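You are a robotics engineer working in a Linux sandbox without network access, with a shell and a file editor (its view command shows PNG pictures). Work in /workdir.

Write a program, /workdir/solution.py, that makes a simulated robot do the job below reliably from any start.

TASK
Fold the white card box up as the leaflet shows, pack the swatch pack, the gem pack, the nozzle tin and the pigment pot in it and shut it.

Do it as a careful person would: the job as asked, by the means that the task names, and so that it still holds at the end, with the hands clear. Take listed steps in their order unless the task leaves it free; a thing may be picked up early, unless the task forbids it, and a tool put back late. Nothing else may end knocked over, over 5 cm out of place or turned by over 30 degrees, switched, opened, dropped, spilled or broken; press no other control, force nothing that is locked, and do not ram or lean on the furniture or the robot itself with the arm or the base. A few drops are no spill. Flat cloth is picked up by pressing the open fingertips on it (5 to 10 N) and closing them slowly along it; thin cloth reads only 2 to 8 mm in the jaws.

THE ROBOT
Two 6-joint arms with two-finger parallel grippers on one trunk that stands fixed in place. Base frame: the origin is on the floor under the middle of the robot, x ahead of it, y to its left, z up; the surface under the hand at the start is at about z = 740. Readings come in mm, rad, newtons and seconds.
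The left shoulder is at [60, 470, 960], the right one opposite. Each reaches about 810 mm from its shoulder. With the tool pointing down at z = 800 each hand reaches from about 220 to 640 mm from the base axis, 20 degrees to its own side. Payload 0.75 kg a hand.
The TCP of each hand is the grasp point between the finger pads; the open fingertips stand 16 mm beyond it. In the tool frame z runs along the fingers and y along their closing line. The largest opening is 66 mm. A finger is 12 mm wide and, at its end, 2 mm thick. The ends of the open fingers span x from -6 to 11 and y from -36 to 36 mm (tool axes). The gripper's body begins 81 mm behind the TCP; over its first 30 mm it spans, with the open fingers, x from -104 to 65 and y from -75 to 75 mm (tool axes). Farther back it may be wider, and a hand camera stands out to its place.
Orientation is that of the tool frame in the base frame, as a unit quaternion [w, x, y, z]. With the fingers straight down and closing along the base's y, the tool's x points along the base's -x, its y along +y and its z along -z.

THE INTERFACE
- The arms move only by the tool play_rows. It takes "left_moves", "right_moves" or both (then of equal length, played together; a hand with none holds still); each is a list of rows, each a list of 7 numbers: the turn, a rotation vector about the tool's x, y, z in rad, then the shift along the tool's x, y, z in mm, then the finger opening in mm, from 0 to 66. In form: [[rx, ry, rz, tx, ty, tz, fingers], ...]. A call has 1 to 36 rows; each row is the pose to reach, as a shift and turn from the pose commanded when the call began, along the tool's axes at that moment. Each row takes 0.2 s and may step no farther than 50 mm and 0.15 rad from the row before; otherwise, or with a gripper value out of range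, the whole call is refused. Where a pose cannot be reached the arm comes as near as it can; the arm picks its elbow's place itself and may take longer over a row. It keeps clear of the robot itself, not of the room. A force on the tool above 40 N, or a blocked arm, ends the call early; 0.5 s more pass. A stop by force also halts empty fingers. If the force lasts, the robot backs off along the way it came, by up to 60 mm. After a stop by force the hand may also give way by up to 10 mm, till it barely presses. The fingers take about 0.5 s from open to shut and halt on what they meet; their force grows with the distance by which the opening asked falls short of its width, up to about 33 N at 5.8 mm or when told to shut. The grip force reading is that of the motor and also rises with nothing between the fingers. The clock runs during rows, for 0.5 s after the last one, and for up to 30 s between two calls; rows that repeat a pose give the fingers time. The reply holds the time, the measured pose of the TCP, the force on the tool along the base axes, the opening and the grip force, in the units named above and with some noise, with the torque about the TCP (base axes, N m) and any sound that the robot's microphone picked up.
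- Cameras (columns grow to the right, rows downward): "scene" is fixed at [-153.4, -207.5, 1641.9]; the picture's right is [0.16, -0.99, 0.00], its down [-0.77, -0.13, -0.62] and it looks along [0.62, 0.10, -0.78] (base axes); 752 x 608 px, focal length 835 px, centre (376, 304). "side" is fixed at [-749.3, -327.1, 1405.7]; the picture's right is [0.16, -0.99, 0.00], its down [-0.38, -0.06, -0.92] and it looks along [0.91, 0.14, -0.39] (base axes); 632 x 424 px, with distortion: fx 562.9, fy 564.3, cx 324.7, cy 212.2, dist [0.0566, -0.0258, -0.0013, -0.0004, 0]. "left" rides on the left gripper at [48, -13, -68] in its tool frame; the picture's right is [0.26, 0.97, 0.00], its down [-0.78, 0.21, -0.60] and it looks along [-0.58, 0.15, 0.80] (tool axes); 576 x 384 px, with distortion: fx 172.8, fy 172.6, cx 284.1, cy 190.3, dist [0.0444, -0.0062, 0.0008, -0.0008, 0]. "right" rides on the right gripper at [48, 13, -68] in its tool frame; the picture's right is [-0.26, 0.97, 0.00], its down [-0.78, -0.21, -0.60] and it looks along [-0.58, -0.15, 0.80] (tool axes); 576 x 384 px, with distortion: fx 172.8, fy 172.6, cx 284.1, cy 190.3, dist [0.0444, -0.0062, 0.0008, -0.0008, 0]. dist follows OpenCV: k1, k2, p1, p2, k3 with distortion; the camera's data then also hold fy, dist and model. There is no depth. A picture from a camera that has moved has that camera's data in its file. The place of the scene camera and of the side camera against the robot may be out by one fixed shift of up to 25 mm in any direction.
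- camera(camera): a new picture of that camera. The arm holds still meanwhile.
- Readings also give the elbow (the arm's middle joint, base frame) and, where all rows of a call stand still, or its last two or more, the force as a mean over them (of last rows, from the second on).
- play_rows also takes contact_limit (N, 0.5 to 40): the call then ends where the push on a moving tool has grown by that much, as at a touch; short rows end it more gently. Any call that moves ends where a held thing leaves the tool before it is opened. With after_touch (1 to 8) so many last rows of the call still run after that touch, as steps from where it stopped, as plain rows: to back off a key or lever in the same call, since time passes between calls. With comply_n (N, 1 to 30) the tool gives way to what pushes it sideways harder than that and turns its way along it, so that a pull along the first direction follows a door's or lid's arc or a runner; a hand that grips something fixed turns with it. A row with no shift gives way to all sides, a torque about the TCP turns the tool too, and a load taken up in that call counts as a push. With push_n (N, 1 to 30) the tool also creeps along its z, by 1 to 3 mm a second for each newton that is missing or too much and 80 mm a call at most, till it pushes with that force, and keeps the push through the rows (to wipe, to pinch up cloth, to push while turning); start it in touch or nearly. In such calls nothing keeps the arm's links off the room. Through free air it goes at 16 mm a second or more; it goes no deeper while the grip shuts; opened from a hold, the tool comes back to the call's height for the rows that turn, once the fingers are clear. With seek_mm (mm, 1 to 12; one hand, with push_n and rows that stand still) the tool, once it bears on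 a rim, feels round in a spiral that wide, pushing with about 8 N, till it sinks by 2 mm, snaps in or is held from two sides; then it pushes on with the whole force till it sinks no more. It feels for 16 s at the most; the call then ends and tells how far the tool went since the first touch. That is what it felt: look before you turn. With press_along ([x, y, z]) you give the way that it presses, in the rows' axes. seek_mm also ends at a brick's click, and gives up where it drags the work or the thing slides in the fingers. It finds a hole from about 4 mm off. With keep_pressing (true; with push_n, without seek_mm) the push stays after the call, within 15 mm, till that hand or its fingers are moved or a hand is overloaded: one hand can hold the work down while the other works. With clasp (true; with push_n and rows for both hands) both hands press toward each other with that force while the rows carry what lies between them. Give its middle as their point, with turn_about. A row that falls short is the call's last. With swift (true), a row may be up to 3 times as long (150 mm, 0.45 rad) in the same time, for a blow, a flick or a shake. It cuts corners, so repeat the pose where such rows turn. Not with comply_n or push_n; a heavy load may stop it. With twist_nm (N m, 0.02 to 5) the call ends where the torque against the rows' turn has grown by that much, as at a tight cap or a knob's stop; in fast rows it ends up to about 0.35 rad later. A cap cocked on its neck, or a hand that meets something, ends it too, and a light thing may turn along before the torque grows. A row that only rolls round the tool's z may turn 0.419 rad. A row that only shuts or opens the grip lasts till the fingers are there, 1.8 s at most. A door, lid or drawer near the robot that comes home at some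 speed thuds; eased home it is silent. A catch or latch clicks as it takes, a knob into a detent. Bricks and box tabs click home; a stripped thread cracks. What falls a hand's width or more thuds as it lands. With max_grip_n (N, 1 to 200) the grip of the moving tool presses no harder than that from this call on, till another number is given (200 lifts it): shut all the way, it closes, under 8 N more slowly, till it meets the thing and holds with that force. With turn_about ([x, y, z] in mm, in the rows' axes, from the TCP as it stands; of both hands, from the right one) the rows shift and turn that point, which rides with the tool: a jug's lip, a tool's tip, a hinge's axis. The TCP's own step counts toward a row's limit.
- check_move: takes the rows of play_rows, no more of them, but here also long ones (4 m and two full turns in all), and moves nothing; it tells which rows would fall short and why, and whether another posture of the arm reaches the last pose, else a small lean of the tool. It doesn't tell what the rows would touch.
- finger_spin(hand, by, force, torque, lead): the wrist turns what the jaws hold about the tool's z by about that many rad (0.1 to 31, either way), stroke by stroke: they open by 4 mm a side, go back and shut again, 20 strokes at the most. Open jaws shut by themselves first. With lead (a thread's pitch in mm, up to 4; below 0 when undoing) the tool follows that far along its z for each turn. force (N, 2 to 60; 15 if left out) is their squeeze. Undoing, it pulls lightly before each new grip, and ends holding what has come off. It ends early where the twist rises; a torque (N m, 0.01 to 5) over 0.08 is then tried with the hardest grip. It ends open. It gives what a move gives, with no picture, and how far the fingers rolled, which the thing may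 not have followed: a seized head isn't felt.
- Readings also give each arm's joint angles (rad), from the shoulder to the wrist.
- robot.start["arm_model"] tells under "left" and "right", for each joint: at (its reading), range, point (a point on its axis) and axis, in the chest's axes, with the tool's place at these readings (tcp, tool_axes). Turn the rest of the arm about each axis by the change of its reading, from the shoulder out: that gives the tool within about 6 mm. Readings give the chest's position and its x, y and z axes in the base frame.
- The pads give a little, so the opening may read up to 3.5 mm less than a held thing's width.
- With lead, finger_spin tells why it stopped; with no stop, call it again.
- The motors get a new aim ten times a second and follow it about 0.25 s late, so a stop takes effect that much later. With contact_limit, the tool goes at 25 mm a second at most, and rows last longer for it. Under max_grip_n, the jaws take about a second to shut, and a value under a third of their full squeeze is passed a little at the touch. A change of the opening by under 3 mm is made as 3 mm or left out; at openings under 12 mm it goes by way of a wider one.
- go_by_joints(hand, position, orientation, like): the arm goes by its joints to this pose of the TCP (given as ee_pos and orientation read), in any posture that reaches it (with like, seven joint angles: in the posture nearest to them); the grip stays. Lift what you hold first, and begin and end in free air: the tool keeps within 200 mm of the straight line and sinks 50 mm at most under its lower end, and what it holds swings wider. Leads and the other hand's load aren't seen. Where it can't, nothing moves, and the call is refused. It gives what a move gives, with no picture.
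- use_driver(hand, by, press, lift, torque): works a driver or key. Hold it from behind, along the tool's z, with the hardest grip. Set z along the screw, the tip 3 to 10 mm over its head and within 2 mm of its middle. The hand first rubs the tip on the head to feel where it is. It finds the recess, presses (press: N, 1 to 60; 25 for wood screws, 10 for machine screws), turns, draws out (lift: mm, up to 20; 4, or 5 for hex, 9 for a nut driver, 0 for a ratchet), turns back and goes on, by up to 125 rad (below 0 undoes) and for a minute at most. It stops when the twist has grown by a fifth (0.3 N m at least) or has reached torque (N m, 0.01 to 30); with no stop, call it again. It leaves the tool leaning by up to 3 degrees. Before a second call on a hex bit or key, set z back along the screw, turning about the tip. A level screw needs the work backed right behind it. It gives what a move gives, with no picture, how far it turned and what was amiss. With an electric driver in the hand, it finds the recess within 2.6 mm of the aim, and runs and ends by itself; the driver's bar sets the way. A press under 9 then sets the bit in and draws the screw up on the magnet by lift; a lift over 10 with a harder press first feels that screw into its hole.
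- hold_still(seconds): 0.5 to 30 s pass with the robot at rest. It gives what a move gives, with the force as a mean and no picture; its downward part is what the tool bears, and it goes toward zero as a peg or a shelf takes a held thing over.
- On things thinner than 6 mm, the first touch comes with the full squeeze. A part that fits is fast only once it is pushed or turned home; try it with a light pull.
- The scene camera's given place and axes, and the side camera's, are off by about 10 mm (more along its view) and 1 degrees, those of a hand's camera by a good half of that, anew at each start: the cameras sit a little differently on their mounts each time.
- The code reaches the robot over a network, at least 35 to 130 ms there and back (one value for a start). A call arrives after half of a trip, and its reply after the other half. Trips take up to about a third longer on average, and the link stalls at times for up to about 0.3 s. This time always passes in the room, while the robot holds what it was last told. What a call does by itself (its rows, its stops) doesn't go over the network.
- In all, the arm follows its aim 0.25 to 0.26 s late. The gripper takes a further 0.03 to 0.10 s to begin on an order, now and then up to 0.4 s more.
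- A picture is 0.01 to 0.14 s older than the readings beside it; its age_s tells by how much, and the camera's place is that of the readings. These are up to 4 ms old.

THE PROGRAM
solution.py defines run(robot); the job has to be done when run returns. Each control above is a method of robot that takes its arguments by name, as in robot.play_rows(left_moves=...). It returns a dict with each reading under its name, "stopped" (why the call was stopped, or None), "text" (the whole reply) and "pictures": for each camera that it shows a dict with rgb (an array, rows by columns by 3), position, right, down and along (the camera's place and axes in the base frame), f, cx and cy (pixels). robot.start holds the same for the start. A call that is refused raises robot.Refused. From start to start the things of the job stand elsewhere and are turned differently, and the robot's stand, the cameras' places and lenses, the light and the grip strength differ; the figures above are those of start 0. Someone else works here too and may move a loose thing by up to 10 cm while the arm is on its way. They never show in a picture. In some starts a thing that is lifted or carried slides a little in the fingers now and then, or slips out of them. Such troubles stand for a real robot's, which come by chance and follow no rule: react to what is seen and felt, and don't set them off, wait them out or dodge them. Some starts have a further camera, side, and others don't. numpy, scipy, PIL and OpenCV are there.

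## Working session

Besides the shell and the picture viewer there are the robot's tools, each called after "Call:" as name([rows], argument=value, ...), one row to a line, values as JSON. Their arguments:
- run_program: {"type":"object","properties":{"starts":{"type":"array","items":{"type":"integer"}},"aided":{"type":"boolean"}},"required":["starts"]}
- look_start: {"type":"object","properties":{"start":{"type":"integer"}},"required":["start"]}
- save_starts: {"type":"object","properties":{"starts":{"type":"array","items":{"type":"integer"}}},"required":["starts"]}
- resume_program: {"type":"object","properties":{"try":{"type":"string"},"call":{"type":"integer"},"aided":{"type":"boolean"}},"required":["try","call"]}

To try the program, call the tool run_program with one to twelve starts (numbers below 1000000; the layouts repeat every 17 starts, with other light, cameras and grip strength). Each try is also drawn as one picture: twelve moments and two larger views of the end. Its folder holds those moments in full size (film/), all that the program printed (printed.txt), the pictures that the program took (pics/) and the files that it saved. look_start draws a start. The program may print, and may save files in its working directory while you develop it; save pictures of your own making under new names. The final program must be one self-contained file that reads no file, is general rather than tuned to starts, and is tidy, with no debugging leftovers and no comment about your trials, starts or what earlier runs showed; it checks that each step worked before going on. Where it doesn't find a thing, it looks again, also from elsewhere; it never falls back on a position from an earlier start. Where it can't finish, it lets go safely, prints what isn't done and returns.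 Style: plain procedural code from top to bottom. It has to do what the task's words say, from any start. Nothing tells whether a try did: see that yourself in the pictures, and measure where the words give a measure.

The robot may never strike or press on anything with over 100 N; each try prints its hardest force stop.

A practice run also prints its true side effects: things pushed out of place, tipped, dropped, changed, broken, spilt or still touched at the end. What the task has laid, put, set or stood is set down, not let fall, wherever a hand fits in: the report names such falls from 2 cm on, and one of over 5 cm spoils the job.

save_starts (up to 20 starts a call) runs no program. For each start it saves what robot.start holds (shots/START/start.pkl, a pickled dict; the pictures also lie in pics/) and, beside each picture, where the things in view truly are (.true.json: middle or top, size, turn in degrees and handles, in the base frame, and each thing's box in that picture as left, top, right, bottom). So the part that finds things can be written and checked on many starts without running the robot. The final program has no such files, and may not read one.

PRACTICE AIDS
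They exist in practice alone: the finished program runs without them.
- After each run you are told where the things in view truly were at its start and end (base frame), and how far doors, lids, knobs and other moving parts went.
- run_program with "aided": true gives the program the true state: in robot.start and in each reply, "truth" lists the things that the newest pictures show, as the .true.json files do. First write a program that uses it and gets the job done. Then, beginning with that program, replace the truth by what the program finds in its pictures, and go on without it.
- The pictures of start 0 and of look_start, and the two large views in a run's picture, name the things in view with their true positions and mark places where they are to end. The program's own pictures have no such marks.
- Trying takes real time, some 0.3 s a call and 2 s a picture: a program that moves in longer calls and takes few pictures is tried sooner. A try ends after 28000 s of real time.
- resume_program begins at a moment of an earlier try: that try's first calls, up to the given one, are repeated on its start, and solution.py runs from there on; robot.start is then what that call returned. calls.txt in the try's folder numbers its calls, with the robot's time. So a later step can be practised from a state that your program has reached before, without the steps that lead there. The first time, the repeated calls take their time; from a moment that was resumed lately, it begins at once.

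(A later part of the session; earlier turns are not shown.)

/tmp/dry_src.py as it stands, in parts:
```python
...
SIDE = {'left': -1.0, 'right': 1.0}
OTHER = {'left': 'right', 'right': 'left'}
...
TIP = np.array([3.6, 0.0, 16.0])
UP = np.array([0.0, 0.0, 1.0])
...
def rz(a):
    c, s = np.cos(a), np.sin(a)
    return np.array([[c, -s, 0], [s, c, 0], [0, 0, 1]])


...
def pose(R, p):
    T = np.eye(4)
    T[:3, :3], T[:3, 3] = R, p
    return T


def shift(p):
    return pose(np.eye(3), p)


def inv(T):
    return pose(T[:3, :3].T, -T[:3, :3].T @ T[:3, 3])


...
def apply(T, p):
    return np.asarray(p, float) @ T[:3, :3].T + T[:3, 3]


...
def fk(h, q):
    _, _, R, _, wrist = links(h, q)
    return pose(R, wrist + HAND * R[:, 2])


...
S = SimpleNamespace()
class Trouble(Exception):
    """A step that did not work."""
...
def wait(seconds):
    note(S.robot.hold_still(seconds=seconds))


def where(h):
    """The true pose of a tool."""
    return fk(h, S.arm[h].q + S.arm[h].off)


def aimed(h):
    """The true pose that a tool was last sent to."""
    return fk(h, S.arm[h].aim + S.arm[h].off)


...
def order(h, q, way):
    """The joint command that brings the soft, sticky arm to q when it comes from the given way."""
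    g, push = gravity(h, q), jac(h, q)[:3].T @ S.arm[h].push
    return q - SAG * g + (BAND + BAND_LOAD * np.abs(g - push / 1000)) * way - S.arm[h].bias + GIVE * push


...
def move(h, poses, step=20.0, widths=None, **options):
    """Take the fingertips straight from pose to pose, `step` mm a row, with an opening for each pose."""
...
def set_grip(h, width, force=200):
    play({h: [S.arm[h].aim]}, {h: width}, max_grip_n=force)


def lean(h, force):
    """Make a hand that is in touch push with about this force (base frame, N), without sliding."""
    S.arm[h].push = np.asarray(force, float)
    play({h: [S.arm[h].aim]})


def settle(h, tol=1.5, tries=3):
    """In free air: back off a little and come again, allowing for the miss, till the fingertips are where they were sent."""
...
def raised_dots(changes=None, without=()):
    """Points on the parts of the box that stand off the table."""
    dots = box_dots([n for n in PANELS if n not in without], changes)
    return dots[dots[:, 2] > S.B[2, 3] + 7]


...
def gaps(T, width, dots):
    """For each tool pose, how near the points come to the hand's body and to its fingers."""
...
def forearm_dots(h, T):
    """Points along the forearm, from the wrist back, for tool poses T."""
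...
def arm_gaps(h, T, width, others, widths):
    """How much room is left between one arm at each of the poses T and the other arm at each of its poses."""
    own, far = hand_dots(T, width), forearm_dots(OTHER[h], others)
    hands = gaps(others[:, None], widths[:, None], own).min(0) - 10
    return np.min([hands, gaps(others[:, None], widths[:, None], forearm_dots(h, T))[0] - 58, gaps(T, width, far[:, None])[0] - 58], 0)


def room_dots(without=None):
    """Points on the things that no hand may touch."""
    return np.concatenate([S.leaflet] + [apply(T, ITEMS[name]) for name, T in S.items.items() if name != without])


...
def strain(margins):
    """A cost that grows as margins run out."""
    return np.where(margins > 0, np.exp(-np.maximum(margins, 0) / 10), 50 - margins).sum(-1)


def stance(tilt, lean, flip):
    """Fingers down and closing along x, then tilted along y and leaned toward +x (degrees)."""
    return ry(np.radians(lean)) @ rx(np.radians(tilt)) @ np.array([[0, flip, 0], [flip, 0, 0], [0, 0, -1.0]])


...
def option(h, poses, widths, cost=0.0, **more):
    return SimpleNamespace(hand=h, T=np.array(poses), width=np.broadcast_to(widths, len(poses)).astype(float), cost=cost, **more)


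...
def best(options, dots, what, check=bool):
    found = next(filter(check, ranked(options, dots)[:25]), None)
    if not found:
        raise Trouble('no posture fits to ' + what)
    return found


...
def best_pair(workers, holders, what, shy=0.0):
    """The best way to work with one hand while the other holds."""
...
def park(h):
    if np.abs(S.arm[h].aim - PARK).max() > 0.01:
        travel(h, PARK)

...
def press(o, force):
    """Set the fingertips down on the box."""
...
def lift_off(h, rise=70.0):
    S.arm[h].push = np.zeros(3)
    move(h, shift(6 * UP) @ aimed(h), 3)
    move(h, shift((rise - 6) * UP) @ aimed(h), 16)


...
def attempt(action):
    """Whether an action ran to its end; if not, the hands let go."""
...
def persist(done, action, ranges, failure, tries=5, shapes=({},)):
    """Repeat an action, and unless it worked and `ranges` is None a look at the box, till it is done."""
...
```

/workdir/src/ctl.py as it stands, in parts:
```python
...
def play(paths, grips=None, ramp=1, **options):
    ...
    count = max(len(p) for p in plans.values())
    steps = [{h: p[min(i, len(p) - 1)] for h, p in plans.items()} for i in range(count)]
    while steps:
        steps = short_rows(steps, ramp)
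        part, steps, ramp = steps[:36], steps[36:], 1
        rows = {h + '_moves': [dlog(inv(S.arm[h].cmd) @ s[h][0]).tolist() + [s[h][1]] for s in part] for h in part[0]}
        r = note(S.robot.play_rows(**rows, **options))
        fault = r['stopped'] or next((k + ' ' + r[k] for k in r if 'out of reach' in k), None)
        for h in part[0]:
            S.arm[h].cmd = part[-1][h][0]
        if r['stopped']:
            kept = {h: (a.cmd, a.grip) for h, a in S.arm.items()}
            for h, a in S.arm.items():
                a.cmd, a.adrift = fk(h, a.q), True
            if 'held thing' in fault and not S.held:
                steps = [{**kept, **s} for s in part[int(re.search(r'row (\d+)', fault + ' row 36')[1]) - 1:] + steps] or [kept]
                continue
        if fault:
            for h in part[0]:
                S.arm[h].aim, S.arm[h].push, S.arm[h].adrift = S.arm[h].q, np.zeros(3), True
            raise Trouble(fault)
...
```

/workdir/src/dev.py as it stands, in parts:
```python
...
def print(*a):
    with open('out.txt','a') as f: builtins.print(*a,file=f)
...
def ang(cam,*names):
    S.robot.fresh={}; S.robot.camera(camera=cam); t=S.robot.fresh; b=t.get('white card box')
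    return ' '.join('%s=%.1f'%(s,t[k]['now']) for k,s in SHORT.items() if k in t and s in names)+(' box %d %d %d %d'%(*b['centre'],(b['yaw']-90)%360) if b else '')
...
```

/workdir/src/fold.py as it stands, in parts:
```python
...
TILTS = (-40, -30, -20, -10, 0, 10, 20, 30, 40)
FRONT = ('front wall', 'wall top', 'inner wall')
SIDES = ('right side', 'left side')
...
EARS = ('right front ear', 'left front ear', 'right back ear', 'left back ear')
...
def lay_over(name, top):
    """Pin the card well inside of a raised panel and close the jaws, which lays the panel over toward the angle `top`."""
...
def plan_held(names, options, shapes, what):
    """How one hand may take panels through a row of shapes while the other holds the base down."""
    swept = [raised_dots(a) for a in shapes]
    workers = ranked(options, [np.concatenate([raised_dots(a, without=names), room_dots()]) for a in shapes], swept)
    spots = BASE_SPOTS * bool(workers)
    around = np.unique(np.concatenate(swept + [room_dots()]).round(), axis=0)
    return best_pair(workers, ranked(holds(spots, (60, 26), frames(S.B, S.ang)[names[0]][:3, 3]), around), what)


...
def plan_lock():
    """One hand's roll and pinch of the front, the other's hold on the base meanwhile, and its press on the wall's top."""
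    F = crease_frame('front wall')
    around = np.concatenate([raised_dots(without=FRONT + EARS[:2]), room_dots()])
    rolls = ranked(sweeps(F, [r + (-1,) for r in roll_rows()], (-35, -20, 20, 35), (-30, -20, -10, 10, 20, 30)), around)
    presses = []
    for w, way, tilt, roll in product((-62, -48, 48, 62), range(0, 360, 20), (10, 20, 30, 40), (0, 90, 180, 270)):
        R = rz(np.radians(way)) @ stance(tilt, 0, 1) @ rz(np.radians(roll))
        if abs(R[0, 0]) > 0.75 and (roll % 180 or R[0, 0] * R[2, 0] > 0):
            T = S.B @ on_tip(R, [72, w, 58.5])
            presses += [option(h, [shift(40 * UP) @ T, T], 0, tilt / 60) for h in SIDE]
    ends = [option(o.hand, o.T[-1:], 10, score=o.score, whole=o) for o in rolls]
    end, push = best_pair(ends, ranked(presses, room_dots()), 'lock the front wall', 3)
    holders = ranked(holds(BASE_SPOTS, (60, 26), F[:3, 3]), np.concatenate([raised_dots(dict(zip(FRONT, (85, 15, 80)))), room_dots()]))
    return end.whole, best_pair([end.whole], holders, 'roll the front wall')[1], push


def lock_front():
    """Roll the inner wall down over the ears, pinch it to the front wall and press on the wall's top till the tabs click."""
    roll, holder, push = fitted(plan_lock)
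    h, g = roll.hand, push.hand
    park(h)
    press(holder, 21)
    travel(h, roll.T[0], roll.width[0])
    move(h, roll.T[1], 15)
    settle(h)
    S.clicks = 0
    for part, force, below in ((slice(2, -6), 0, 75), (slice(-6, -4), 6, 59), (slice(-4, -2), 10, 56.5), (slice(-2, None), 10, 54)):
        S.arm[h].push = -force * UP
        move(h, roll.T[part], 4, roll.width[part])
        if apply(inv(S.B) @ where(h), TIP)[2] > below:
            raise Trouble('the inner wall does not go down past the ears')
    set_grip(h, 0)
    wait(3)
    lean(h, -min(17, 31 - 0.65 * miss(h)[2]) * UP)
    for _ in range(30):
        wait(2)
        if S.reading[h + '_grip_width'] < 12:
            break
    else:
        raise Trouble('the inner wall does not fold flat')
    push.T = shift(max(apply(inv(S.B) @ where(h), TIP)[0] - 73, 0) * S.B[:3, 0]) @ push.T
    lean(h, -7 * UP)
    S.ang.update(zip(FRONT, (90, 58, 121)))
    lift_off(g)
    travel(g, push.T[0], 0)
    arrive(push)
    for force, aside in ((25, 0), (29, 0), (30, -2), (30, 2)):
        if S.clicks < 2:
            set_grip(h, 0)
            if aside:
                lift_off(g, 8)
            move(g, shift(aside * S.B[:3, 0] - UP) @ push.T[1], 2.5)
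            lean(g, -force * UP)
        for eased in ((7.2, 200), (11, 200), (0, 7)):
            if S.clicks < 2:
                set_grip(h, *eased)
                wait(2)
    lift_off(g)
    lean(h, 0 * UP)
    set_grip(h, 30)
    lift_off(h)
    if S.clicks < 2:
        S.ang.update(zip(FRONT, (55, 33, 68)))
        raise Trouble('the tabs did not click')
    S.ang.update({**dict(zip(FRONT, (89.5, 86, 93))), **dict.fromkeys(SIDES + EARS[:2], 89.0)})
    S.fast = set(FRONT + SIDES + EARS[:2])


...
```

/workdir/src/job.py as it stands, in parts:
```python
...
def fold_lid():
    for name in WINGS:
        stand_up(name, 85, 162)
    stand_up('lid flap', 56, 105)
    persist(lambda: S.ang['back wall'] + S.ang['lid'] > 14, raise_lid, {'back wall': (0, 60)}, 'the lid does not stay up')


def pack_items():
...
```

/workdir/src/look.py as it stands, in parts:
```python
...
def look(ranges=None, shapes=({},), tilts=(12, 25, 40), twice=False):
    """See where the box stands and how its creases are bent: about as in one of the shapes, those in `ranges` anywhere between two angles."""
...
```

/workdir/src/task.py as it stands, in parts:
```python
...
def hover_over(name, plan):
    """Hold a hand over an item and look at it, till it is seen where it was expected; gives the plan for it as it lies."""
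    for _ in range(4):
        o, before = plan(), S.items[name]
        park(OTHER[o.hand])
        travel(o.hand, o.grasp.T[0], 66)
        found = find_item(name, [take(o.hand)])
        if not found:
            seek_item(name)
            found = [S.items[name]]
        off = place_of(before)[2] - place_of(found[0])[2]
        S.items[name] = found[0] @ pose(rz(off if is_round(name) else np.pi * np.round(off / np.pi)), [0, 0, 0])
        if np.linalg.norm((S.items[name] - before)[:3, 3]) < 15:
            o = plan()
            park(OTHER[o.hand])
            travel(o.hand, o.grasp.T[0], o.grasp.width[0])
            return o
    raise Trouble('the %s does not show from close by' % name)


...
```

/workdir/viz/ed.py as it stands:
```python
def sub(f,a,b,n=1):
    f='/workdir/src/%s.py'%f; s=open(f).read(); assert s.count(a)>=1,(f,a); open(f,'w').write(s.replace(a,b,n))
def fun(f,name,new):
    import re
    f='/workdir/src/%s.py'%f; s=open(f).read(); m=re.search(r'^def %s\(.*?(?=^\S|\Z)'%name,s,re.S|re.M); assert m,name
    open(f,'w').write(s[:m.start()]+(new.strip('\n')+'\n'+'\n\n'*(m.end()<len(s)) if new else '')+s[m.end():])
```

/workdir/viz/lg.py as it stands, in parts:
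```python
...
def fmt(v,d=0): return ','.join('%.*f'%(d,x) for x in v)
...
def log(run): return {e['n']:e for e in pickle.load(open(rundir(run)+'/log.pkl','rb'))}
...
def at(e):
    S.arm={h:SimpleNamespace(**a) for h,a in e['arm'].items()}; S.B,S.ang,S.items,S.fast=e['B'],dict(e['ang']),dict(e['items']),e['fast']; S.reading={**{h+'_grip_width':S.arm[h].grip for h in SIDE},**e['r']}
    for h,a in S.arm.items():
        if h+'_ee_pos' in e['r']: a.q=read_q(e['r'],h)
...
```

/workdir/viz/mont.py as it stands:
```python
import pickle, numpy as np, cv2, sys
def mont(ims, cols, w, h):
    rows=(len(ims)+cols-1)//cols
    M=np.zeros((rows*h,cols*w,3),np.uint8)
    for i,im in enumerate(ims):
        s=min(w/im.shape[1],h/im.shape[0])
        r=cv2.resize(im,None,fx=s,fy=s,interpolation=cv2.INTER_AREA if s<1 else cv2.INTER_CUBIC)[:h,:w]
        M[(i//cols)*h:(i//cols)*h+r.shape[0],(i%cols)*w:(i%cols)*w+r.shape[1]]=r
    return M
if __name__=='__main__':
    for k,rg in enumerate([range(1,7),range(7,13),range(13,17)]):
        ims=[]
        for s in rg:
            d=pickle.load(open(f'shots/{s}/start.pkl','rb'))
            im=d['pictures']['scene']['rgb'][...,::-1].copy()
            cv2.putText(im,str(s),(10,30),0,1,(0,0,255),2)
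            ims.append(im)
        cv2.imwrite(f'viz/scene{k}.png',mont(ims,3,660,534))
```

```bash
cd /workdir && cat src/box.py | sed -n 1,97p; ./out.sh 075_start42 5 6 8 | cut -c1-1800; cat viz/dry.py
```

```text
# ---------------------------------------------------------------- the box

CARD = 3.0


def make_panels():
    """Each panel: its parent, its crease's frame in the flat blank (x outward, z up) and its outline about that crease."""
    def whole(half):
        return half + [(u, -v) for u, v in half[::-1]]
    flat = [('base', None, 0, 0, 0, whole([(-76.6, 86.5), (76.6, 86.5)])),
            ('front wall', 'base', 76.6, 0, 0, whole([(76.6, 86.5), (129.5, 86.5)])),
            ('wall top', 'front wall', 129.5, 0, 0, whole([(129.5, 84), (136.3, 84)])),
            ('inner wall', 'wall top', 136.3, 0, 0, whole([(136.3, 83.8), (186.9, 81.1), (187.1, 63.3), (190.1, 61.3), (190.1, 31.2), (187.1, 29.6)])),
            ('back wall', 'base', -76.6, 0, 180, whole([(-76.6, 86.5), (-129.8, 86.5)])),
            ('lid', 'back wall', -129.8, 0, 180, whole([(-129.8, 82.5), (-272.5, 82.5)])),
            ('lid flap', 'lid', -272.5, 0, 180, whole([(-272.5, 77.6), (-317.8, 65.9)]))]
    ear = [(73.2, 89.5), (132.5, 89.5), (132.5, 128.1), (112.6, 138.1), (73.2, 138.1)]
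    wing = [(-135.5, 82), (-137.5, 91.8), (-145.2, 102.9), (-161.1, 115.1), (-184.9, 127.6), (-248.4, 127.7), (-266.4, 82)]
    for side, s in (('right', 1), ('left', -1)):
        flat += [(side + ' side', 'base', 0, 86.5 * s, 90 * s, [(u, v * s) for u, v in [(-73.2, 86.5), (73.2, 86.5), (73.2, 140), (-73.2, 140)]]),
                 (side + ' front ear', side + ' side', 73.2, 113.5 * s, 0, [(u, v * s) for u, v in ear]),
                 (side + ' back ear', side + ' side', -73.2, 113.5 * s, 180, [(-u, v * s) for u, v in ear]),
                 (side + ' lid wing', 'lid', -216, 82 * s, 90 * s, [(u, v * s) for u, v in wing])]
    panels = {}
    for name, parent, u, v, heading, outline in flat:
        F = pose(rz(np.radians(heading)), [u, v, CARD / 2])
        rim = apply(inv(F), [(a, b, CARD / 2) for a, b in outline])
        if (rim[:, 0] * np.roll(rim[:, 1], -1) - rim[:, 1] * np.roll(rim[:, 0], -1)).sum() < 0:
            rim = rim[::-1]
        dots = [a + (b - a) * f for a, b in zip(rim, np.roll(rim, -1, 0)) for f in np.arange(0, 1, 1 / np.ceil(np.linalg.norm(b - a) / 11))]
        face = [(r, w, 0) for r in np.arange(rim[:, 0].min() + 18, rim[:, 0].max() - 8, 18) for w in np.arange(-81, 82, 18)
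                if cv2.pointPolygonTest(rim[:, :2].astype(np.float32), (float(r), float(w)), True) > 5]
        panels[name] = SimpleNamespace(parent=parent, flat=F, rim=rim, face=np.reshape(face, (-1, 3)), dots=np.array(dots + face), length=rim[:, 0].max())
    for name, p in panels.items():
        creases = [inv(c.flat) @ p.flat for n, c in panels.items() if name in (n, c.parent) and n != 'base']
        hull = np.pad(cv2.convexHull(p.rim[:, :2].astype(np.float32))[:, 0], ((0, 0), (0, 1)))
        ends = np.roll(hull, -1, 0)
        p.normals = np.r_[np.cross(unit(ends - hull), UP), [UP, -UP]]
        p.offsets = np.r_[(p.normals[:-2] * hull).sum(1), CARD / 2, CARD / 2]
        p.white = np.array([any(max(abs(apply(T, [a, b])[:, 0])) < 1 for T in creases) for a, b in zip(hull, ends)] + [True, True])
        edges = [(a + unit(b - a) * s + z * UP, unit(b - a)) for a, b in zip(p.rim, np.roll(p.rim, -1, 0))
                 for s in np.arange(2.5, np.linalg.norm(b - a) - 2, 4) for z in (CARD / 2, -CARD / 2)]
        p.edge, p.tangent = np.swapaxes(edges, 0, 1)
    return panels


PANELS = make_panels()


def frames(B, angles):
    """The frame of every panel for a pose of the base and the creases' angles in degrees."""
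    out = {'base': B @ PANELS['base'].flat}
    for name, p in list(PANELS.items())[1:]:
        out[name] = out[p.parent] @ inv(PANELS[p.parent].flat) @ p.flat @ pitch(angles[name])
    return out


def pitch(degrees):
    """The turn that lifts a panel about its crease."""
    return pose(ry(-np.radians(degrees)), [0, 0, 0])


def crease_frame(name):
    return frames(S.B, {**S.ang, name: 0})[name]


def box_dots(names=PANELS, changes=None):
    F = frames(S.B, {**S.ang, **(changes or {})})
    return np.concatenate([apply(F[n], PANELS[n].dots) for n in names])


def raised_dots(changes=None, without=()):
    """Points on the parts of the box that stand off the table."""
    dots = box_dots([n for n in PANELS if n not in without], changes)
    return dots[dots[:, 2] > S.B[2, 3] + 7]


def family(names):
    """The panels named and all that hang on them."""
    out = []
    for n, p in PANELS.items():
        out += [n] * (n in names or p.parent in out)
    return out


def shows_white(eye, X, F):
    """Whether the rays from an eye through the points X first meet a face of the card, not a cut edge or the table."""
    near, white = np.full(len(X), np.inf), np.zeros(len(X), bool)
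    for name, p in PANELS.items():
        N = p.normals @ F[name][:3, :3].T
        slope = (X - eye) @ N.T + 1e-9
        t = (p.offsets - N @ (eye - F[name][:3, 3])) / slope
        enter = np.where(slope < 0, t, 0)
        hit = enter.max(1) < np.minimum(near, np.where(slope > 0, t, np.inf).min(1))
        near[hit], white[hit] = enter[hit].max(1), p.white[enter[hit].argmax(1)]
    return white
##### 075_start42
S5@351 [351] raise_front  [351] nip_up in 1 32 -> 400,-10,87 -> n2 400,-9,87 fw=54/51 in=16 [397] lay_over S+ 93 -> n2 402,-10,87 S+=83 top=-3/1 [413] lay_over S- 93 -> n2 399,-9,87 S+=87/83 S-=81 B-=77 in=20/16 [431] lock_front  #461 click -> 399,-11,87 S+=89 S-=89 fw=90
# offline dry run with an ideal robot: checks planning only.  usage: dry.py [-v] layouts...
import sys,pickle,time,traceback,os,copy
os.environ['OMP_NUM_THREADS']=os.environ['OPENBLAS_NUM_THREADS']='1'
src=''.join(open('/workdir/src/%s.py'%n).read() for n in 'kin ctl box vis see find plan look task fold job'.split())
open('/tmp/dry_src.py','w').write(src); exec(compile(src,'/tmp/dry_src.py','exec'))
np.set_printoptions(precision=1,suppress=True,linewidth=200)
W=pickle.load(open('/workdir/viz/world.pkl','rb')); V='-v' in sys.argv
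def fmt(v,d=0): return ','.join('%.*f'%(d,x) for x in v)
def pl(x): return fmt(x[:3]*[1,1,57.3])
OUT=[]
def say(s):
    OUT.append(s)
    if V: print(' ',s,flush=True)
class Refused(Exception): pass
class Fake:
    Refused=Refused
    def __init__(s,start): s.start=start; s.t=0; s.n=0; s.force=200
    def rep(s,**k):
        s.n+=1; s.t+=k.get('seconds',0); r={'stopped':None,'clock':s.t}
        for h,a in S.arm.items():
            q=np.delete(k['like'],2) if k.get('hand')==h else a.aim
            w=a.grip; tip=apply(fk(h,q),TIP)
            for name,T in S.items.items():
                if w==0 and (S.held==name or np.linalg.norm(tip-T[:3,3])<26) and s.force==ITEM_GRIP: w=np.ptp(ITEMS[name][:,1])-1
            if w==0 and s.force==11: w=40
            r[h+'_joint angles']=np.insert(q,2,0); r[h+'_ee_pos']=fk(h,q)[:3,3]; r[h+'_grip_width']=w; r[h+'_wrist_force']=np.zeros(3); r[h+'_finger_force']=0
        if any(v[-1][6]==7.2 for n,v in k.items() if 'moves' in n): r['heard']='click, click'
        return r
    def play_rows(s,**k):
        s.force=k.get('max_grip_n',s.force); s.t+=.7+.2*max(len(v) for n,v in k.items() if 'moves' in n); return s.rep(**k)
    def __getattr__(s,k): return s.rep
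def take(cam): S.robot.t+=2; return dict(cam=cam)
def fit_mount(*a): return None
def see_flat(*a): return SimpleNamespace(hand=a[0]['cam'],q=S.arm[a[0]['cam']].q,place=0)
def keep_views(fits): S.views+=fits; return np.zeros(len(S.views))
def check_box(h): pass
def find_item(name,pics,floor=0): return [S.items[name]]
def note_items(*a): pass
def support(pics,B,angles,names): return -sum(abs(angles[n]-S.ang[n]) for n in angles)
def see_box(pics,B,angles,ranges): return SimpleNamespace(B=B,angles=dict(angles),share=1,sd=np.zeros(3),agree=dict.fromkeys(PANELS,99),count=dict.fromkeys(PANELS,99))
def survey(aside):
    w=copy.deepcopy(W[L]); S.pics=overview(aside); S.B,S.table,S.walls,S.leaflet,S.lens=w['B'],w['table'],w['walls'],w['leaflet'],w['lens']
    S.mounts={}; S.views=[]; S.places=[place_of(S.B)]; sight_in(3); S.items=w['items']
def wrap(name,text):
    f=globals()[name]
    def g(*a,**k):
        t=time.process_time()
        r=f(*a,**k); say(text(*a)+('[%.0fs]'%(time.process_time()-t) if time.process_time()-t>8 else '')); return r
    globals()[name]=g
ab=lambda n:''.join(w[0] for w in n.split())
wrap('slide_leg',lambda g:'slide>'+pl(place_of(S.B)))
wrap('carry_item',lambda n,g:'%s>%s'%(n[:3],'box' if S.items[n][2,3]>741 else fmt(S.items[n][:2,3])))
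if V:
    for n in ('nip_up','lay_over','fold_ear'): wrap(n,lambda p,*a,n=n:n+' '+p)
    for n in ('raise_front','lock_front','raise_lid','shut_lid'): wrap(n,lambda n=n:n)
_route=route
def route(h,ends,width):
    stops,lack=_route(h,ends,width)
    if sys._getframe(1).f_code.co_name=='travel' and lack.max()>3: say('!travel(%s,%s)'%(sys._getframe(2).f_code.co_name,fmt(lack)))
    return stops,lack
_print=print
for L in [int(a) for a in sys.argv[1:] if a[0]!='-']:
    OUT.clear(); t0=time.time(); begin(Fake(pickle.load(open('/workdir/shots/2/start.pkl','rb'))))
    try:
        for what,step in STEPS:
            say('|'+step.__name__[:9]); step()
    except Exception as e:
        say('FAIL '+(str(e) if isinstance(e,(Trouble,Stuck)) else repr(e)[:150]+' '+' < '.join('%s:%d'%(f.name,f.lineno) for f in traceback.extract_tb(e.__traceback__)[::-1] if 'dry_src' in f.filename)))
    print('L%d %s cpu %.0f sim %.0f calls %d:'%(L,pl(place_of(W[L]['B'])),time.time()-t0,S.robot.t,S.robot.n),'' if V else ' '.join(OUT),flush=True)
```

```bash
cd /workdir && cat out.sh; grep -n -E 'shut_lid|raise_lid|press_lid' runs/075_start42/out.txt | cut -c1-200 | head; python3 - <<'EOF'
import sys; sys.path.insert(0,'/workdir/viz'); sys.argv=sys.argv[:1]
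from lg import *
for run in ['075_start%d'%k for k in (12,35,36,37,40,41,42,43)]:
    L=log(run)
    for n in sorted(L):
        e=L[n]
        if e['call']=='hold_still' and e['by'][-2]=='shut_lid' and L[n-1]['by'][-2]=='lean' and 'press' in L[n-1]['by']:
            at(e); h=[h for h in SIDE if abs(S.arm[h].push[2])>1][0]; Bi=inv(S.B)
            print(run,n,h,fmt(apply(Bi@where(h),TIP),1),'F',fmt(Bi[:3,:3]@e['r'][h+'_wrist_force']),'axis',fmt(Bi[:3,:3]@where(h)[:3,2],2), 'truth' in e, list(e.keys()))
EOF
```

```text
#!/bin/bash
# compact view of dev logs: out.sh RUNPREFIX [steps, e.g. 58: only these steps and any with trouble are shown]
for d in /workdir/runs/$1*; do echo "##### $(basename $d)"; python3 - "$d/out.txt" "${2:-12345678}" <<'PY'
import sys,re
t=open(sys.argv[1]).read()
t=re.sub(r'\n    look\[\d+\] n1',' ->',t); t=re.sub(r'\n    look\[\d+\]',' ->',t); t=re.sub(r'\n    hover',' hover',t); t=re.sub(r'    views.*\| res','    res',t); t=re.sub(r' err (-?\d,){2}-?[01] ',' ',t)
t=re.sub(r'\n *## (\d+) stopped in.*?(?=\nTrying)',r' ##\1',t); t=re.sub(r' \(the readings.*?measured one|; the commanded pose is now the measured one','',t); t=t.replace('the force on the tool passed its limit at','FORCE').replace('stopped in row','row').replace('Trying again:','!!').replace('## ','#').replace('heard click, click','click')
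t=re.sub(r'=(-?\d+)/(-?\d+)',lambda m:'='+m[2] if abs(int(m[1])-int(m[2]))<3 else m[0],t); t=re.sub(r' top=86/\d+| in=93/\d+','',t)
t=re.sub(' +',' ',t).replace('\n [',' [').replace('\n!!',' !!').replace('\n #',' #')
k=0
for part in re.split(r'\n(?===)',t):
    m=re.match(r'== (\d)',part); k=int(m[1])+1 if m else k+1
    if str(k) in sys.argv[2] or '!!' in part or 'FAIL' in part or 'Looking' in part: print(re.sub(r'^== (\d) call (\d+) t \d+',r'S%d@\2'%k,part))
PY
done
66:  [629] raise_lid 
83:  [746] shut_lid 
85:  [792] press_lid 
075_start12 791 left 69.3,0.0,58.3 F -1,-2,32 axis -0.65,-0.01,-0.76 False ['n', 'call', 'kw', 'r', 'arm', 'B', 'ang', 'items', 'fast', 'packed', 'ranges', 'by']
075_start35 806 left 68.5,0.1,55.1 F -5,-6,29 axis -0.64,-0.00,-0.76 False ['n', 'call', 'kw', 'r', 'arm', 'B', 'ang', 'items', 'fast', 'packed', 'ranges', 'by']
075_start36 638 left 70.8,-1.0,56.7 F -1,-1,33 axis -0.64,-0.00,-0.76 False ['n', 'call', 'kw', 'r', 'arm', 'B', 'ang', 'items', 'fast', 'packed', 'ranges', 'by']
075_start37 826 left 69.1,1.3,56.5 F 1,1,33 axis -0.65,0.00,-0.76 False ['n', 'call', 'kw', 'r', 'arm', 'B', 'ang', 'items', 'fast', 'packed', 'ranges', 'by']
075_start40 840 left 70.0,0.4,57.2 F -5,-3,28 axis -0.64,-0.00,-0.77 False ['n', 'call', 'kw', 'r', 'arm', 'B', 'ang', 'items', 'fast', 'packed', 'ranges', 'by']
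075_start41 715 left 70.9,0.7,55.4 F -2,-2,32 axis -0.64,0.00,-0.76 False ['n', 'call', 'kw', 'r', 'arm', 'B', 'ang', 'items', 'fast', 'packed', 'ranges', 'by']
075_start42 754 left 70.5,-0.1,57.3 F -1,-2,36 axis -0.65,-0.00,-0.76 False ['n', 'call', 'kw', 'r', 'arm', 'B', 'ang', 'items', 'fast', 'packed', 'ranges', 'by']
075_start43 799 left 69.5,0.5,56.8 F -2,1,29 axis -0.65,-0.00,-0.76 False ['n', 'call', 'kw', 'r', 'arm', 'B', 'ang', 'items', 'fast', 'packed', 'ranges', 'by']
```

```bash
cd /workdir && cat > viz/meet3.py <<'EOF'
import sys; sys.path.insert(0,'/workdir/viz')
sys.argv=sys.argv[:1]
from lg import *
def gap(Tr,Tl): return gaps(Tr[None],np.array([0.]),forearm_dots('left',Tl))[0][0]
for run,a,b in (('075_start37',459,461),('075_start37',492,494),('075_start37',525,531),('075_start38',495,510),('075_start38',627,629),('075_start43',450,452),('075_start43',516,527),('075_start35',500,512)):
    L=log(run)
    for n in range(a,b+1):
        e=L[n]
        if e['call']=='camera': continue
        at(e); A=S.arm
        ev=any('out of reach' in k for k in e['r'])
        print(run,n,'EV' if ev else '  ',e['by'][-2],'aim-aim %.0f'%gap(aimed('right'),aimed('left')),'cmd-cmd %.0f'%gap(A['right'].cmd,A['left'].cmd),'cmd-meas %.0f'%gap(A['right'].cmd,fk('left',A['left'].q)),'meas-meas %.0f'%gap(fk('right',A['right'].q),fk('left',A['left'].q)))
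    print()
EOF
python3 viz/meet3.py
```

```text
075_start37 459    move aim-aim 87 cmd-cmd 100 cmd-meas 107 meas-meas 90
075_start37 460    swing aim-aim 52 cmd-cmd 65 cmd-meas 72 meas-meas 61
075_start37 461 EV swing aim-aim 52 cmd-cmd 48 cmd-meas 55 meas-meas 57

075_start37 492    move aim-aim 88 cmd-cmd 100 cmd-meas 108 meas-meas 92
075_start37 493    swing aim-aim 53 cmd-cmd 64 cmd-meas 73 meas-meas 56
075_start37 494 EV swing aim-aim 53 cmd-cmd 40 cmd-meas 49 meas-meas 56

075_start37 525    resync aim-aim 81 cmd-cmd 73 cmd-meas 71 meas-meas 77
075_start37 526    swing aim-aim 81 cmd-cmd 78 cmd-meas 76 meas-meas 79
075_start37 527    move aim-aim 102 cmd-cmd 76 cmd-meas 72 meas-meas 103
075_start37 528    settle aim-aim 102 cmd-cmd 104 cmd-meas 100 meas-meas 100
075_start37 529    settle aim-aim 102 cmd-cmd 102 cmd-meas 98 meas-meas 100
075_start37 530    settle aim-aim 102 cmd-cmd 103 cmd-meas 99 meas-meas 103
075_start37 531    set_grip aim-aim 102 cmd-cmd 104 cmd-meas 100 meas-meas 104

075_start38 495    move aim-aim 72 cmd-cmd 85 cmd-meas 85 meas-meas 68
075_start38 496    swing aim-aim 57 cmd-cmd 51 cmd-meas 51 meas-meas 56
075_start38 497    swing aim-aim 57 cmd-cmd 50 cmd-meas 51 meas-meas 55
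075_start38 498    move aim-aim 77 cmd-cmd 47 cmd-meas 48 meas-meas 77
075_start38 499    settle aim-aim 77 cmd-cmd 73 cmd-meas 74 meas-meas 76
075_start38 500    settle aim-aim 77 cmd-cmd 73 cmd-meas 74 meas-meas 78
075_start38 501    settle aim-aim 77 cmd-cmd 74 cmd-meas 75 meas-meas 76
075_start38 502    set_grip aim-aim 77 cmd-cmd 71 cmd-meas 72 meas-meas 77
075_start38 503    move aim-aim 83 cmd-cmd 71 cmd-meas 72 meas-meas 81
075_start38 504    lean aim-aim 83 cmd-cmd 76 cmd-meas 77 meas-meas 82
075_start38 505    set_grip aim-aim 83 cmd-cmd 105 cmd-meas 105 meas-meas 82
075_start38 506    lock_front aim-aim 83 cmd-cmd 105 cmd-meas 105 meas-meas 82
075_start38 507    set_grip aim-aim 83 cmd-cmd 105 cmd-meas 103 meas-meas 79
075_start38 508    lock_front aim-aim 83 cmd-cmd 105 cmd-meas 102 meas-meas 79
075_start38 509    move aim-aim 79 cmd-cmd 105 cmd-meas 102 meas-meas 74
075_start38 510 EV move aim-aim 38 cmd-cmd 54 cmd-meas 50 meas-meas 65

075_start38 627    swing aim-aim 55 cmd-cmd 70 cmd-meas 69 meas-meas 50
075_start38 628    move aim-aim 76 cmd-cmd 45 cmd-meas 42 meas-meas 72
075_start38 629 EV settle aim-aim 76 cmd-cmd 72 cmd-meas 69 meas-meas 65

075_start43 450    move aim-aim 118 cmd-cmd 119 cmd-meas 122 meas-meas 110
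075_start43 451    move aim-aim 88 cmd-cmd 92 cmd-meas 96 meas-meas 79
075_start43 452 EV swing aim-aim 50 cmd-cmd 57 cmd-meas 62 meas-meas 47

075_start43 516    move aim-aim 83 cmd-cmd 72 cmd-meas 69 meas-meas 65
075_start43 517    swing aim-aim 68 cmd-cmd 61 cmd-meas 57 meas-meas 57
075_start43 518    move aim-aim 84 cmd-cmd 53 cmd-meas 49 meas-meas 73
075_start43 519    settle aim-aim 84 cmd-cmd 75 cmd-meas 71 meas-meas 74
075_start43 520    set_grip aim-aim 84 cmd-cmd 75 cmd-meas 72 meas-meas 74
075_start43 521    move aim-aim 87 cmd-cmd 75 cmd-meas 72 meas-meas 76
075_start43 522    lean aim-aim 87 cmd-cmd 76 cmd-meas 75 meas-meas 76
075_start43 523    set_grip aim-aim 87 cmd-cmd 105 cmd-meas 101 meas-meas 77
075_start43 524    lock_front aim-aim 87 cmd-cmd 105 cmd-meas 101 meas-meas 77
075_start43 525    move aim-aim 85 cmd-cmd 105 cmd-meas 101 meas-meas 74
075_start43 526    move aim-aim 56 cmd-cmd 56 cmd-meas 52 meas-meas 46
075_start43 527    lean aim-aim 56 cmd-cmd 44 cmd-meas 47 meas-meas 46

075_start35 500    lean aim-aim 115 cmd-cmd 110 cmd-meas 120 meas-meas 99
075_start35 501    move aim-aim 114 cmd-cmd 121 cmd-meas 119 meas-meas 100
075_start35 502    move aim-aim 94 cmd-cmd 93 cmd-meas 91 meas-meas 82
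075_start35 503    swing aim-aim 60 cmd-cmd 73 cmd-meas 72 meas-meas 72
075_start35 504    swing aim-aim 60 cmd-cmd 96 cmd-meas 97 meas-meas 51
075_start35 505    move aim-aim 80 cmd-cmd 49 cmd-meas 49 meas-meas 70
075_start35 506    set_grip aim-aim 80 cmd-cmd 69 cmd-meas 68 meas-meas 71
075_start35 507    move aim-aim 86 cmd-cmd 69 cmd-meas 68 meas-meas 76
075_start35 508    lean aim-aim 86 cmd-cmd 75 cmd-meas 73 meas-meas 76
075_start35 509    set_grip aim-aim 86 cmd-cmd 97 cmd-meas 94 meas-meas 77
075_start35 510    lock_front aim-aim 86 cmd-cmd 97 cmd-meas 94 meas-meas 76
075_start35 511    move aim-aim 82 cmd-cmd 97 cmd-meas 94 meas-meas 73
075_start35 512    move aim-aim 46 cmd-cmd 53 cmd-meas 51 meas-meas 39
```

```bash
cd /workdir && cp -r src old/src12 && cat > /tmp/e1.py <<'EOF'
exec(open('/workdir/viz/ed.py').read())
sub('ctl', """            for h in part[0]:
                S.arm[h].aim, S.arm[h].push, S.arm[h].adrift = S.arm[h].q, np.zeros(3), True
""", """            for h in part[0]:
                a = S.arm[h]
                a.cmd = a.cmd if r['stopped'] else fk(h, order(h, a.q, a.way))
                a.aim, a.push, a.adrift = a.q, np.zeros(3), True
""")
fun('plan','best_pair','''def best_pair(workers, holders, what, shy=0.0, stages=(-1,)):
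    """The best way to work with one hand while the other holds, or is at any of these stages of its own way."""
    pick, least = None, 50
    for w in workers[:40]:
        others = [o for o in holders if o.hand != w.hand and o.score + w.score < least][:600]
        if others:
            gap = np.min([arm_gaps(w.hand, w.T, w.width, np.array([o.T[k] for o in others]), np.array([o.width[k] for o in others])).min(1) for k in stages], 0)
            total = w.score + np.array([o.score for o in others]) + 1.5 * strain(gap[:, None]) + shy * np.exp(-gap / 20)
            if total.min() < least:
                pick, least = (w, others[total.argmin()]), total.min()
    if pick is None:
        raise Trouble('no two postures fit to ' + what)
    return pick
''')
sub('fold',"option(h, [shift(40 * UP) @ T, T], 0, tilt / 60) for h in SIDE]","option(h, [T @ shift(-40 * UP), T], 0, tilt / 60) for h in SIDE]")
sub('fold',"'lock the front wall', 3)","'lock the front wall', 3, (0, 1))")
sub('fold',"""    settle(h)
    S.clicks = 0
""","""    settle(h)
""")
sub('fold',"""    lift_off(g)
    lean(h, 0 * UP)
    set_grip(h, 30)
    lift_off(h)
    if S.clicks < 2:
        S.ang.update(zip(FRONT, (55, 33, 68)))
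        raise Trouble('the tabs did not click')
    S.ang.update({**dict(zip(FRONT, (89.5, 86, 93))), **dict.fromkeys(SIDES + EARS[:2], 89.0)})
    S.fast = set(FRONT + SIDES + EARS[:2])
""","""    lift_off(g, 8)
    move(g, push.T[0], 16)
    park(g)
    lean(h, 0 * UP)
    set_grip(h, 30)
    lift_off(h)
    if S.clicks < 2:
        S.ang.update(zip(FRONT, (55, 33, 68)))
        raise Trouble('the tabs did not click')


def press_wall():
    """Press the top of the locked front wall level, with the fingertips' edge across it."""
    poses = [(S.B @ pose(R, [70, v, 56.5] - R @ TIP), abs(slant) / 60 + abs(v) / 150) for v, slant, flip in product((0, -40, 40), TILTS, (1, -1))
             for R in [rz(np.pi / 2) @ stance(0, slant, flip)]]
    options = [option(h, [shift(60 * UP) @ T, T], 0, cost) for h in SIDE for T, cost in poses]
    o = best(options, np.concatenate([raised_dots(without=FRONT + EARS[:2]), room_dots()]), 'press the front wall down')
    park(OTHER[o.hand])
    press(o, 29)
    wait(3)
    lift_off(o.hand)
""")
sub('job',"""    for _ in range(4):
        for name in SIDES:
            persist(lambda: S.ang[name] > 77, lambda: lay_over(name, 93), {name: (50, 100)}, 'the %s does not stay up' % name)
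        if attempt(lock_front):
            return look()
""","""    S.clicks = 0
    for _ in range(4):
        for name in SIDES:
            persist(lambda: S.ang[name] > 77, lambda: lay_over(name, 93), {name: (50, 100)}, 'the %s does not stay up' % name)
        attempt(lock_front)
        if S.clicks >= 2:
            S.ang.update({**dict(zip(FRONT, (89.5, 86, 93))), **dict.fromkeys(SIDES + EARS[:2], 89.0)})
            S.fast = set(FRONT + SIDES + EARS[:2])
            return look()
""")
sub('job',"""'the lid does not stay up')
""","""'the lid does not stay up')
    attempt(press_wall)
""")
EOF
cat viz/ed.py; python3 /tmp/e1.py && cat src/look.py src/dev.py
```

```text
def sub(f,a,b,n=1):
    f='/workdir/src/%s.py'%f; s=open(f).read(); assert s.count(a)>=1,(f,a); open(f,'w').write(s.replace(a,b,n))
def fun(f,name,new):
    import re
    f='/workdir/src/%s.py'%f; s=open(f).read(); m=re.search(r'^def %s\(.*?(?=^\S|\Z)'%name,s,re.S|re.M); assert m,name
    open(f,'w').write(s[:m.start()]+(new.strip('\n')+'\n'+'\n\n'*(m.end()<len(s)) if new else '')+s[m.end():])  File "/tmp/e1.py", line 50
    """Press the top of the locked front wall level, with the fingertips' edge across it."""
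                                                                        ^
SyntaxError: unterminated string literal (detected at line 50)
```

```bash
cd /workdir && python3 - <<'EOF'
s=open('/tmp/e1.py').read()
s=s.replace('''    """Press the top of the locked front wall level, with the fingertips' edge across it."""''','''    \\"\\"\\"Press the top of the locked front wall level, with the fingertips' edge across it.\\"\\"\\"''')
open('/tmp/e1.py','w').write(s)
EOF
python3 /tmp/e1.py && cat src/look.py src/dev.py
```

```text
# ---------------------------------------------------------------- looking

OVERVIEW = np.array([[0.8, -0.2, 1.75, 0, 1.85, 0.8], [0.8, -0.05, 1.6, 0, 1.5, 0.8], [0.65, 0.15, 1.35, 0, 1.25, 0.55]])


def overview(aside=0.0):
    """Pictures of the whole table from high above it."""
    pics = []
    for h in SIDE:
        park(OTHER[h])
        for q in OVERVIEW:
            travel(h, q + aside * np.array([1, 0, 0, -1, 0, 4]), 66)
            pics.append(take(h))
    return pics


def sight_in(count):
    """Calibrate both arms on the flat blank, with views from postures as unlike as may be."""
    options, fits = viewpoints(box_dots()[::3], (15, 30, 45)), []
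    for h in SIDE:
        own = [o for o in options if o.hand == h][:250]
        park(OTHER[h])
        for k in range(count if own else 0):
            used = [v.q for v in S.views + fits if v.hand == h] + [PARK]
            o = max(own, key=lambda o: min(np.linalg.norm((o.q - q)[3:] * [1, 1.5, 0.7]) for q in used) - 0.8 * o.score)
            travel(h, o.q, (66, 30)[k % 2])
            S.pics.append(take(h))
            fits.append(see_flat(S.pics[-1], S.B))
        S.mounts[h] = fit_mount(h, [p for p in S.pics if p['cam'] == h])
    taken = len(S.views) + len(fits)
    if (keep_views(fits) < 2.5).sum() < 0.7 * taken:
        raise Trouble('the views of the flat box do not agree')


def survey(aside):
    """Find the blank, the table, the leaflet and the items, and calibrate the arms."""
    S.pics = overview(aside)
    S.lens, S.mounts = {}, {}
    for h in SIDE:
        own = [p for p in S.pics if p['cam'] == h]
        S.mounts[h] = fit_mount(h, own)
        S.arm[h].mount = MOUNT[h] @ dpose(S.mounts[h][0])
        fingers = np.max([p['open'] for p in own], 0) * (np.arange(len(own[0]['open'])) < own[0]['cy'] + 25)[:, None]
        S.lens[h] = {**own[0], 'open': cv2.erode(fingers, np.ones((15, 15)), borderValue=0)}
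    find_blank(S.pics)
    map_room(S.pics)
    sight_in(3)
    map_room(S.pics)
    note_items(S.pics, ITEMS)


def note_items(pics, names):
    """Take over the places of those of the items named that the pictures show beside the box."""
    box = cKDTree(box_dots()[:, :2])
    for name in names:
        S.items.update({name: T for T in [T for T in find_item(name, pics) if box.query(T[:2, 3])[0] > 14][:1]})


def seek_item(name):
    for aside in (0.0, 0.15, -0.15):
        found = find_item(name, overview(aside))
        if found:
            S.items[name] = found[0]
            return
    raise Trouble('the %s is not to be seen' % name)


def sure(fit, ranges):
    return fit.share > 0.6 and max(fit.sd[:2]) < 1.5 and all(sum(fit.agree[n] for n in family([name])) >= 12 for name in ranges)


def look(ranges=None, shapes=({},), tilts=(12, 25, 40), twice=False):
    """See where the box stands and how its creases are bent: about as in one of the shapes, those in `ranges` anywhere between two angles."""
    def likeliest(poses):
        fits = [see_box(pics, B, {**S.ang, **shape}, ranges) for B in poses for shape in shapes]
        return max(fits, key=lambda fit: support(pics, fit.B, fit.angles, list(PANELS)))
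    ranges, pics = ranges or {}, []
    options = viewpoints(np.concatenate([box_dots()[::5]] + [box_dots([n]) for n in ranges]), tilts, shapes)
    for count in (1, 2, 3):
        if options:
            o = min(options, key=lambda o: o.score + 0.12 * np.abs(o.q - S.arm[o.hand].aim).sum())
            park(OTHER[o.hand])
            travel(o.hand, o.q, 66)
            pics.append(take(o.hand))
            options = [p for p in options if np.linalg.norm(p.eye - o.eye) > 110]
            if count > bool(twice or ranges or shapes[1:]) or not options:
                fit = likeliest([S.B])
                if sure(fit, ranges):
                    break
    if pics and fit.share < 0.6:
        fit = likeliest([S.B] + search_near(pics))
    if not pics or fit.share < 0.5:
        pics += overview()
        fit = likeliest([S.B] + search_near(pics) + [B for B in search_box(pics, 8) if B[:3, 0] @ S.B[:3, 0] > 0.5])
        if fit.share < 0.4:
            raise Trouble('the box is not to be seen')
    moved = fit.B @ inv(S.B)
    S.items.update({name: moved @ S.items[name] for name in S.packed})
    S.B, S.ang = fit.B, fit.angles
    note_items(pics, [name for name in ITEMS if name not in S.packed])
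    return pics


def check_box(h):
    """Make sure from close by that the box still stands where it was seen."""
    if not S.trusted:
        pic = take(h)
        e = edges_seen(pic, camera_pose(pic), frames(S.B, S.ang), list(PANELS), 9)
        if e.found.sum() < 0.35 * len(e.found) - 10:
            S.trusted = True
            raise Trouble('the box is not where it was')

import pickle, os, time, traceback, builtins
def print(*a):
    with open('out.txt','a') as f: builtins.print(*a,file=f)
np.set_printoptions(precision=1, suppress=True, linewidth=200)
LOG=[]
SHORT={'right side':'S+','left side':'S-','right front ear':'F+','left front ear':'F-','right back ear':'B+','left back ear':'B-','front wall':'fw','wall top':'top','inner wall':'in','back wall':'bw','lid':'lid','right lid wing':'W+','left lid wing':'W-','lid flap':'flap'}
def fmt(v,d=0): return ','.join('%.*f'%(d,x) for x in v)
def pl(x): return fmt(np.array(x[:3])*[1,1,57.3])
class Spy:
    def __init__(s,robot,n=0): s.r=robot; s.start=robot.start; s.Refused=robot.Refused; s.n=n; s.truth={}; s.fresh={}; s.see(robot.start)
    def see(s,r):
        for t in r.get('truth') or []: k=t['name'].replace('white card box ',''); s.truth[k]=s.fresh[k]=t
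    def __getattr__(s,k):
        def f(**kw):
            s.n+=1
            try: r=getattr(s.r,k)(**kw)
            except s.Refused as e: print('   ## refused',s.n,k,str(e)[:150]); raise
            for a in r:
                if 'out of reach' in a or not any(w in a for w in ('left','right','chest','clock','stopped','text','pictures','truth','taken','head pan','stops so far')): print('   ##',s.n,a,str(r[a])[:90])
            if r.get('stopped') and ('held thing' not in r['stopped'] or S.held): print('   ##',s.n,r['stopped'][:90])
            if k=='camera': s.see(r)
            LOG.append(dict(n=s.n,call=k,kw=kw if k=='camera' else None,r={a:b for a,b in r.items() if a not in('pictures','text')},arm={h:dict(vars(a)) for h,a in S.arm.items()},B=S.B,ang=dict(S.ang),items=dict(S.items),fast=set(S.fast),packed=set(S.packed),ranges=getattr(S,'ranges',None),by=[x.name for x in traceback.extract_stack()[-6:-1]]))
            return r
        return f
def mark(name):
    wait(0.5); pickle.dump((S.robot.n,{k:v for k,v in vars(S).items() if k!='robot'}),open('state_%s.pkl'%name,'wb')); pickle.dump(LOG,open('log.pkl','wb'))
    open('state_%s.key'%name,'w').write('%.1f %s'%(S.reading['clock'],S.reading['left_ee_pos']))
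    print('== %s call %d t %.0f'%(name,S.robot.n,S.reading['clock']))
def restore(robot,path):
    n,d=pickle.load(open(path,'rb')); vars(S).update(d); S.robot=Spy(robot,n)
def box_err():
    b=S.robot.truth.get('white card box')
    if not b: return ''
    d=place_of(S.B)-[*b['centre'][:2],np.radians(b['yaw']-90),740]; d[2]=(d[2]+np.pi)%(2*np.pi)-np.pi
    return 'err '+fmt(d[:3]*[1,1,57.3])+(' TILT %d'%b['tilt'] if b['tilt']>1 else '')
def peek(tag='',cams=('scene',)):
    S.robot.fresh={}
    for c in cams: S.robot.camera(camera=c)
    t=S.robot.fresh; b=t.get('white card box')
    print('  [%d] %s:'%(S.robot.n,tag),b and fmt([*b['centre'],(b['yaw']-90)%360,b['tilt']]),' '.join('%s=%d'%(s,t[k]['now']) for k,s in SHORT.items() if k in t and abs(t[k]['now'])>1))
def ang(cam,*names):
    S.robot.fresh={}; S.robot.camera(camera=cam); t=S.robot.fresh; b=t.get('white card box')
    return ' '.join('%s=%.1f'%(s,t[k]['now']) for k,s in SHORT.items() if k in t and s in names)+(' box %d %d %d %d'%(*b['centre'],(b['yaw']-90)%360) if b else '')
def tell(h,tag=''):
    Bi=inv(S.B); a=apply(Bi@where(h),TIP); print('   ',S.robot.n,tag,h[0],fmt(a),'miss',fmt(a-apply(Bi@aimed(h),TIP),1),'F',fmt(Bi[:3,:3]@S.reading[h+'_wrist_force']),'w%.0f f%.0f'%(S.reading[h+'_grip_width'],S.reading[h+'_finger_force']))
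def item_errs():
    t=S.robot.truth
    return ' '.join('%s %s'%(k[:3],fmt(T[:2,3]-t[k]['centre'][:2])+(':%d'%((np.degrees(place_of(T)[2])-t[k]['yaw']+90)%180-90) if 'pack' in k else '')) for k,T in S.items.items() if k in t)
def hook(name,after=None,before=None):
    f=globals()[name]
    def g(*a,**k):
        if before: before(*a,**k)
        r=f(*a,**k)
        if after: after(r,*a,**k)
        return r
    globals()[name]=g
SHOWN={}
def after_look(pics,ranges=None,*a,**k):
    t=S.robot.fresh; out=[]
    for n,s in SHORT.items():
        v=t[n]['now'] if n in t else np.nan
        if n in (ranges or {}) or abs(S.ang[n]-v)>4 or abs(v-SHOWN.get(n,0))>3: out.append('%s=%.0f/%.0f'%(s,S.ang[n],v)); SHOWN[n]=v
    print('    look[%d] n%d %s %s %s'%(S.robot.n,len(pics),pl(place_of(S.B)),box_err(),' '.join(out)))
def before_look(ranges=None,*a,**k): S.robot.fresh={}; S.ranges=ranges or {}
hook('look',after_look,before_look)
def said(n): return lambda *a,**k: print('  [%d] %s %s'%(S.robot.n,n,' '.join(SHORT.get(x,str(x)) for x in a if isinstance(x,(str,int)))))
for n in 'nip_up lay_over fold_ear raise_front lock_front raise_lid shut_lid press_lid carry_item slide_leg seek_item overview'.split(): hook(n,None,said(n))
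hook('keep_views',lambda r,fits: print('    views',' '.join('%s%d/%d'%(f.hand[0],f.agree,f.count) for f in fits),'| res',fmt(r,1),box_err(),'z%.1f'%S.B[2,3]))
hook('survey',lambda *a: print('    items',item_errs(),'| leaflet',fmt(S.leaflet[10]),'walls',len(S.walls)))
hook('hover_over',lambda o,name,p: print('    hover',o.hand[0],item_errs().partition(name[:3])[2].split(' ')[1:2],'to',fmt(o.goal[:3,3])))
def steps(last=99):
    for k,(what,step) in list(enumerate(STEPS))[S.first:last]:
        step(); mark(str(k+1))
    if last>=len(STEPS):
        for h in SIDE: park(h)
def harness(robot,body,src=None):
    import glob
    if robot.start['clock']>0:
        d='/workdir/runs/%s/log.pkl'%src[0]; L=pickle.load(open(d,'rb')); i=[e['n'] for e in L].index(src[1])
        states=[(pickle.load(open(f,'rb')),f) for f in glob.glob(d[:-7]+'state_[0-9].pkl')]
        (n,st),f=max([s for s in states if s[0][0]<=src[1]],key=lambda s:s[0][0])
        vars(S).update(st); S.first=int(f[-5]); S.robot=Spy(robot,src[1])
        if n<src[1]:
            e,nx=L[i],L[min(i+1,len(L)-1)]
            assert e['call'] in('camera','hold_still')
            S.arm={h:SimpleNamespace(**a) for h,a in e['arm'].items()}
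            S.B,S.ang,S.items,S.fast=nx['B'],dict(nx['ang']),dict(nx['items']),set(nx['fast']); S.packed=set(nx.get('packed',S.packed))
            note(next(x['r'] for x in L[i::-1] if 'left_ee_pos' in x['r']))
        pickle.dump((src[1],{k:v for k,v in vars(S).items() if k!='robot'}),open('state_%d.pkl'%S.first,'wb'))
        print('from',src,'step',S.first+1)
    else: begin(Spy(robot)); S.first=0
    try: body()
    except Exception as e:
        print('FAIL',repr(e)[:200],' < '.join('%s:%d'%(f.name,f.lineno) for f in traceback.extract_tb(e.__traceback__)[::-1] if f.name not in('g','f','<lambda>'))[:400]); mark('fail')
    pickle.dump(LOG,open('log.pkl','wb')); builtins.print(open('out.txt').read()[-60:])
def pick(robot,cases):
    def gap(src):
        e=[e for e in pickle.load(open('/workdir/runs/%s/log.pkl'%src[0],'rb')) if e['n']<=src[1] and 'clock' in e['r']][-1]
        return abs(e['r']['clock']-robot.start['clock'])
    src=min(cases,key=gap); harness(robot,cases[src],src)
```

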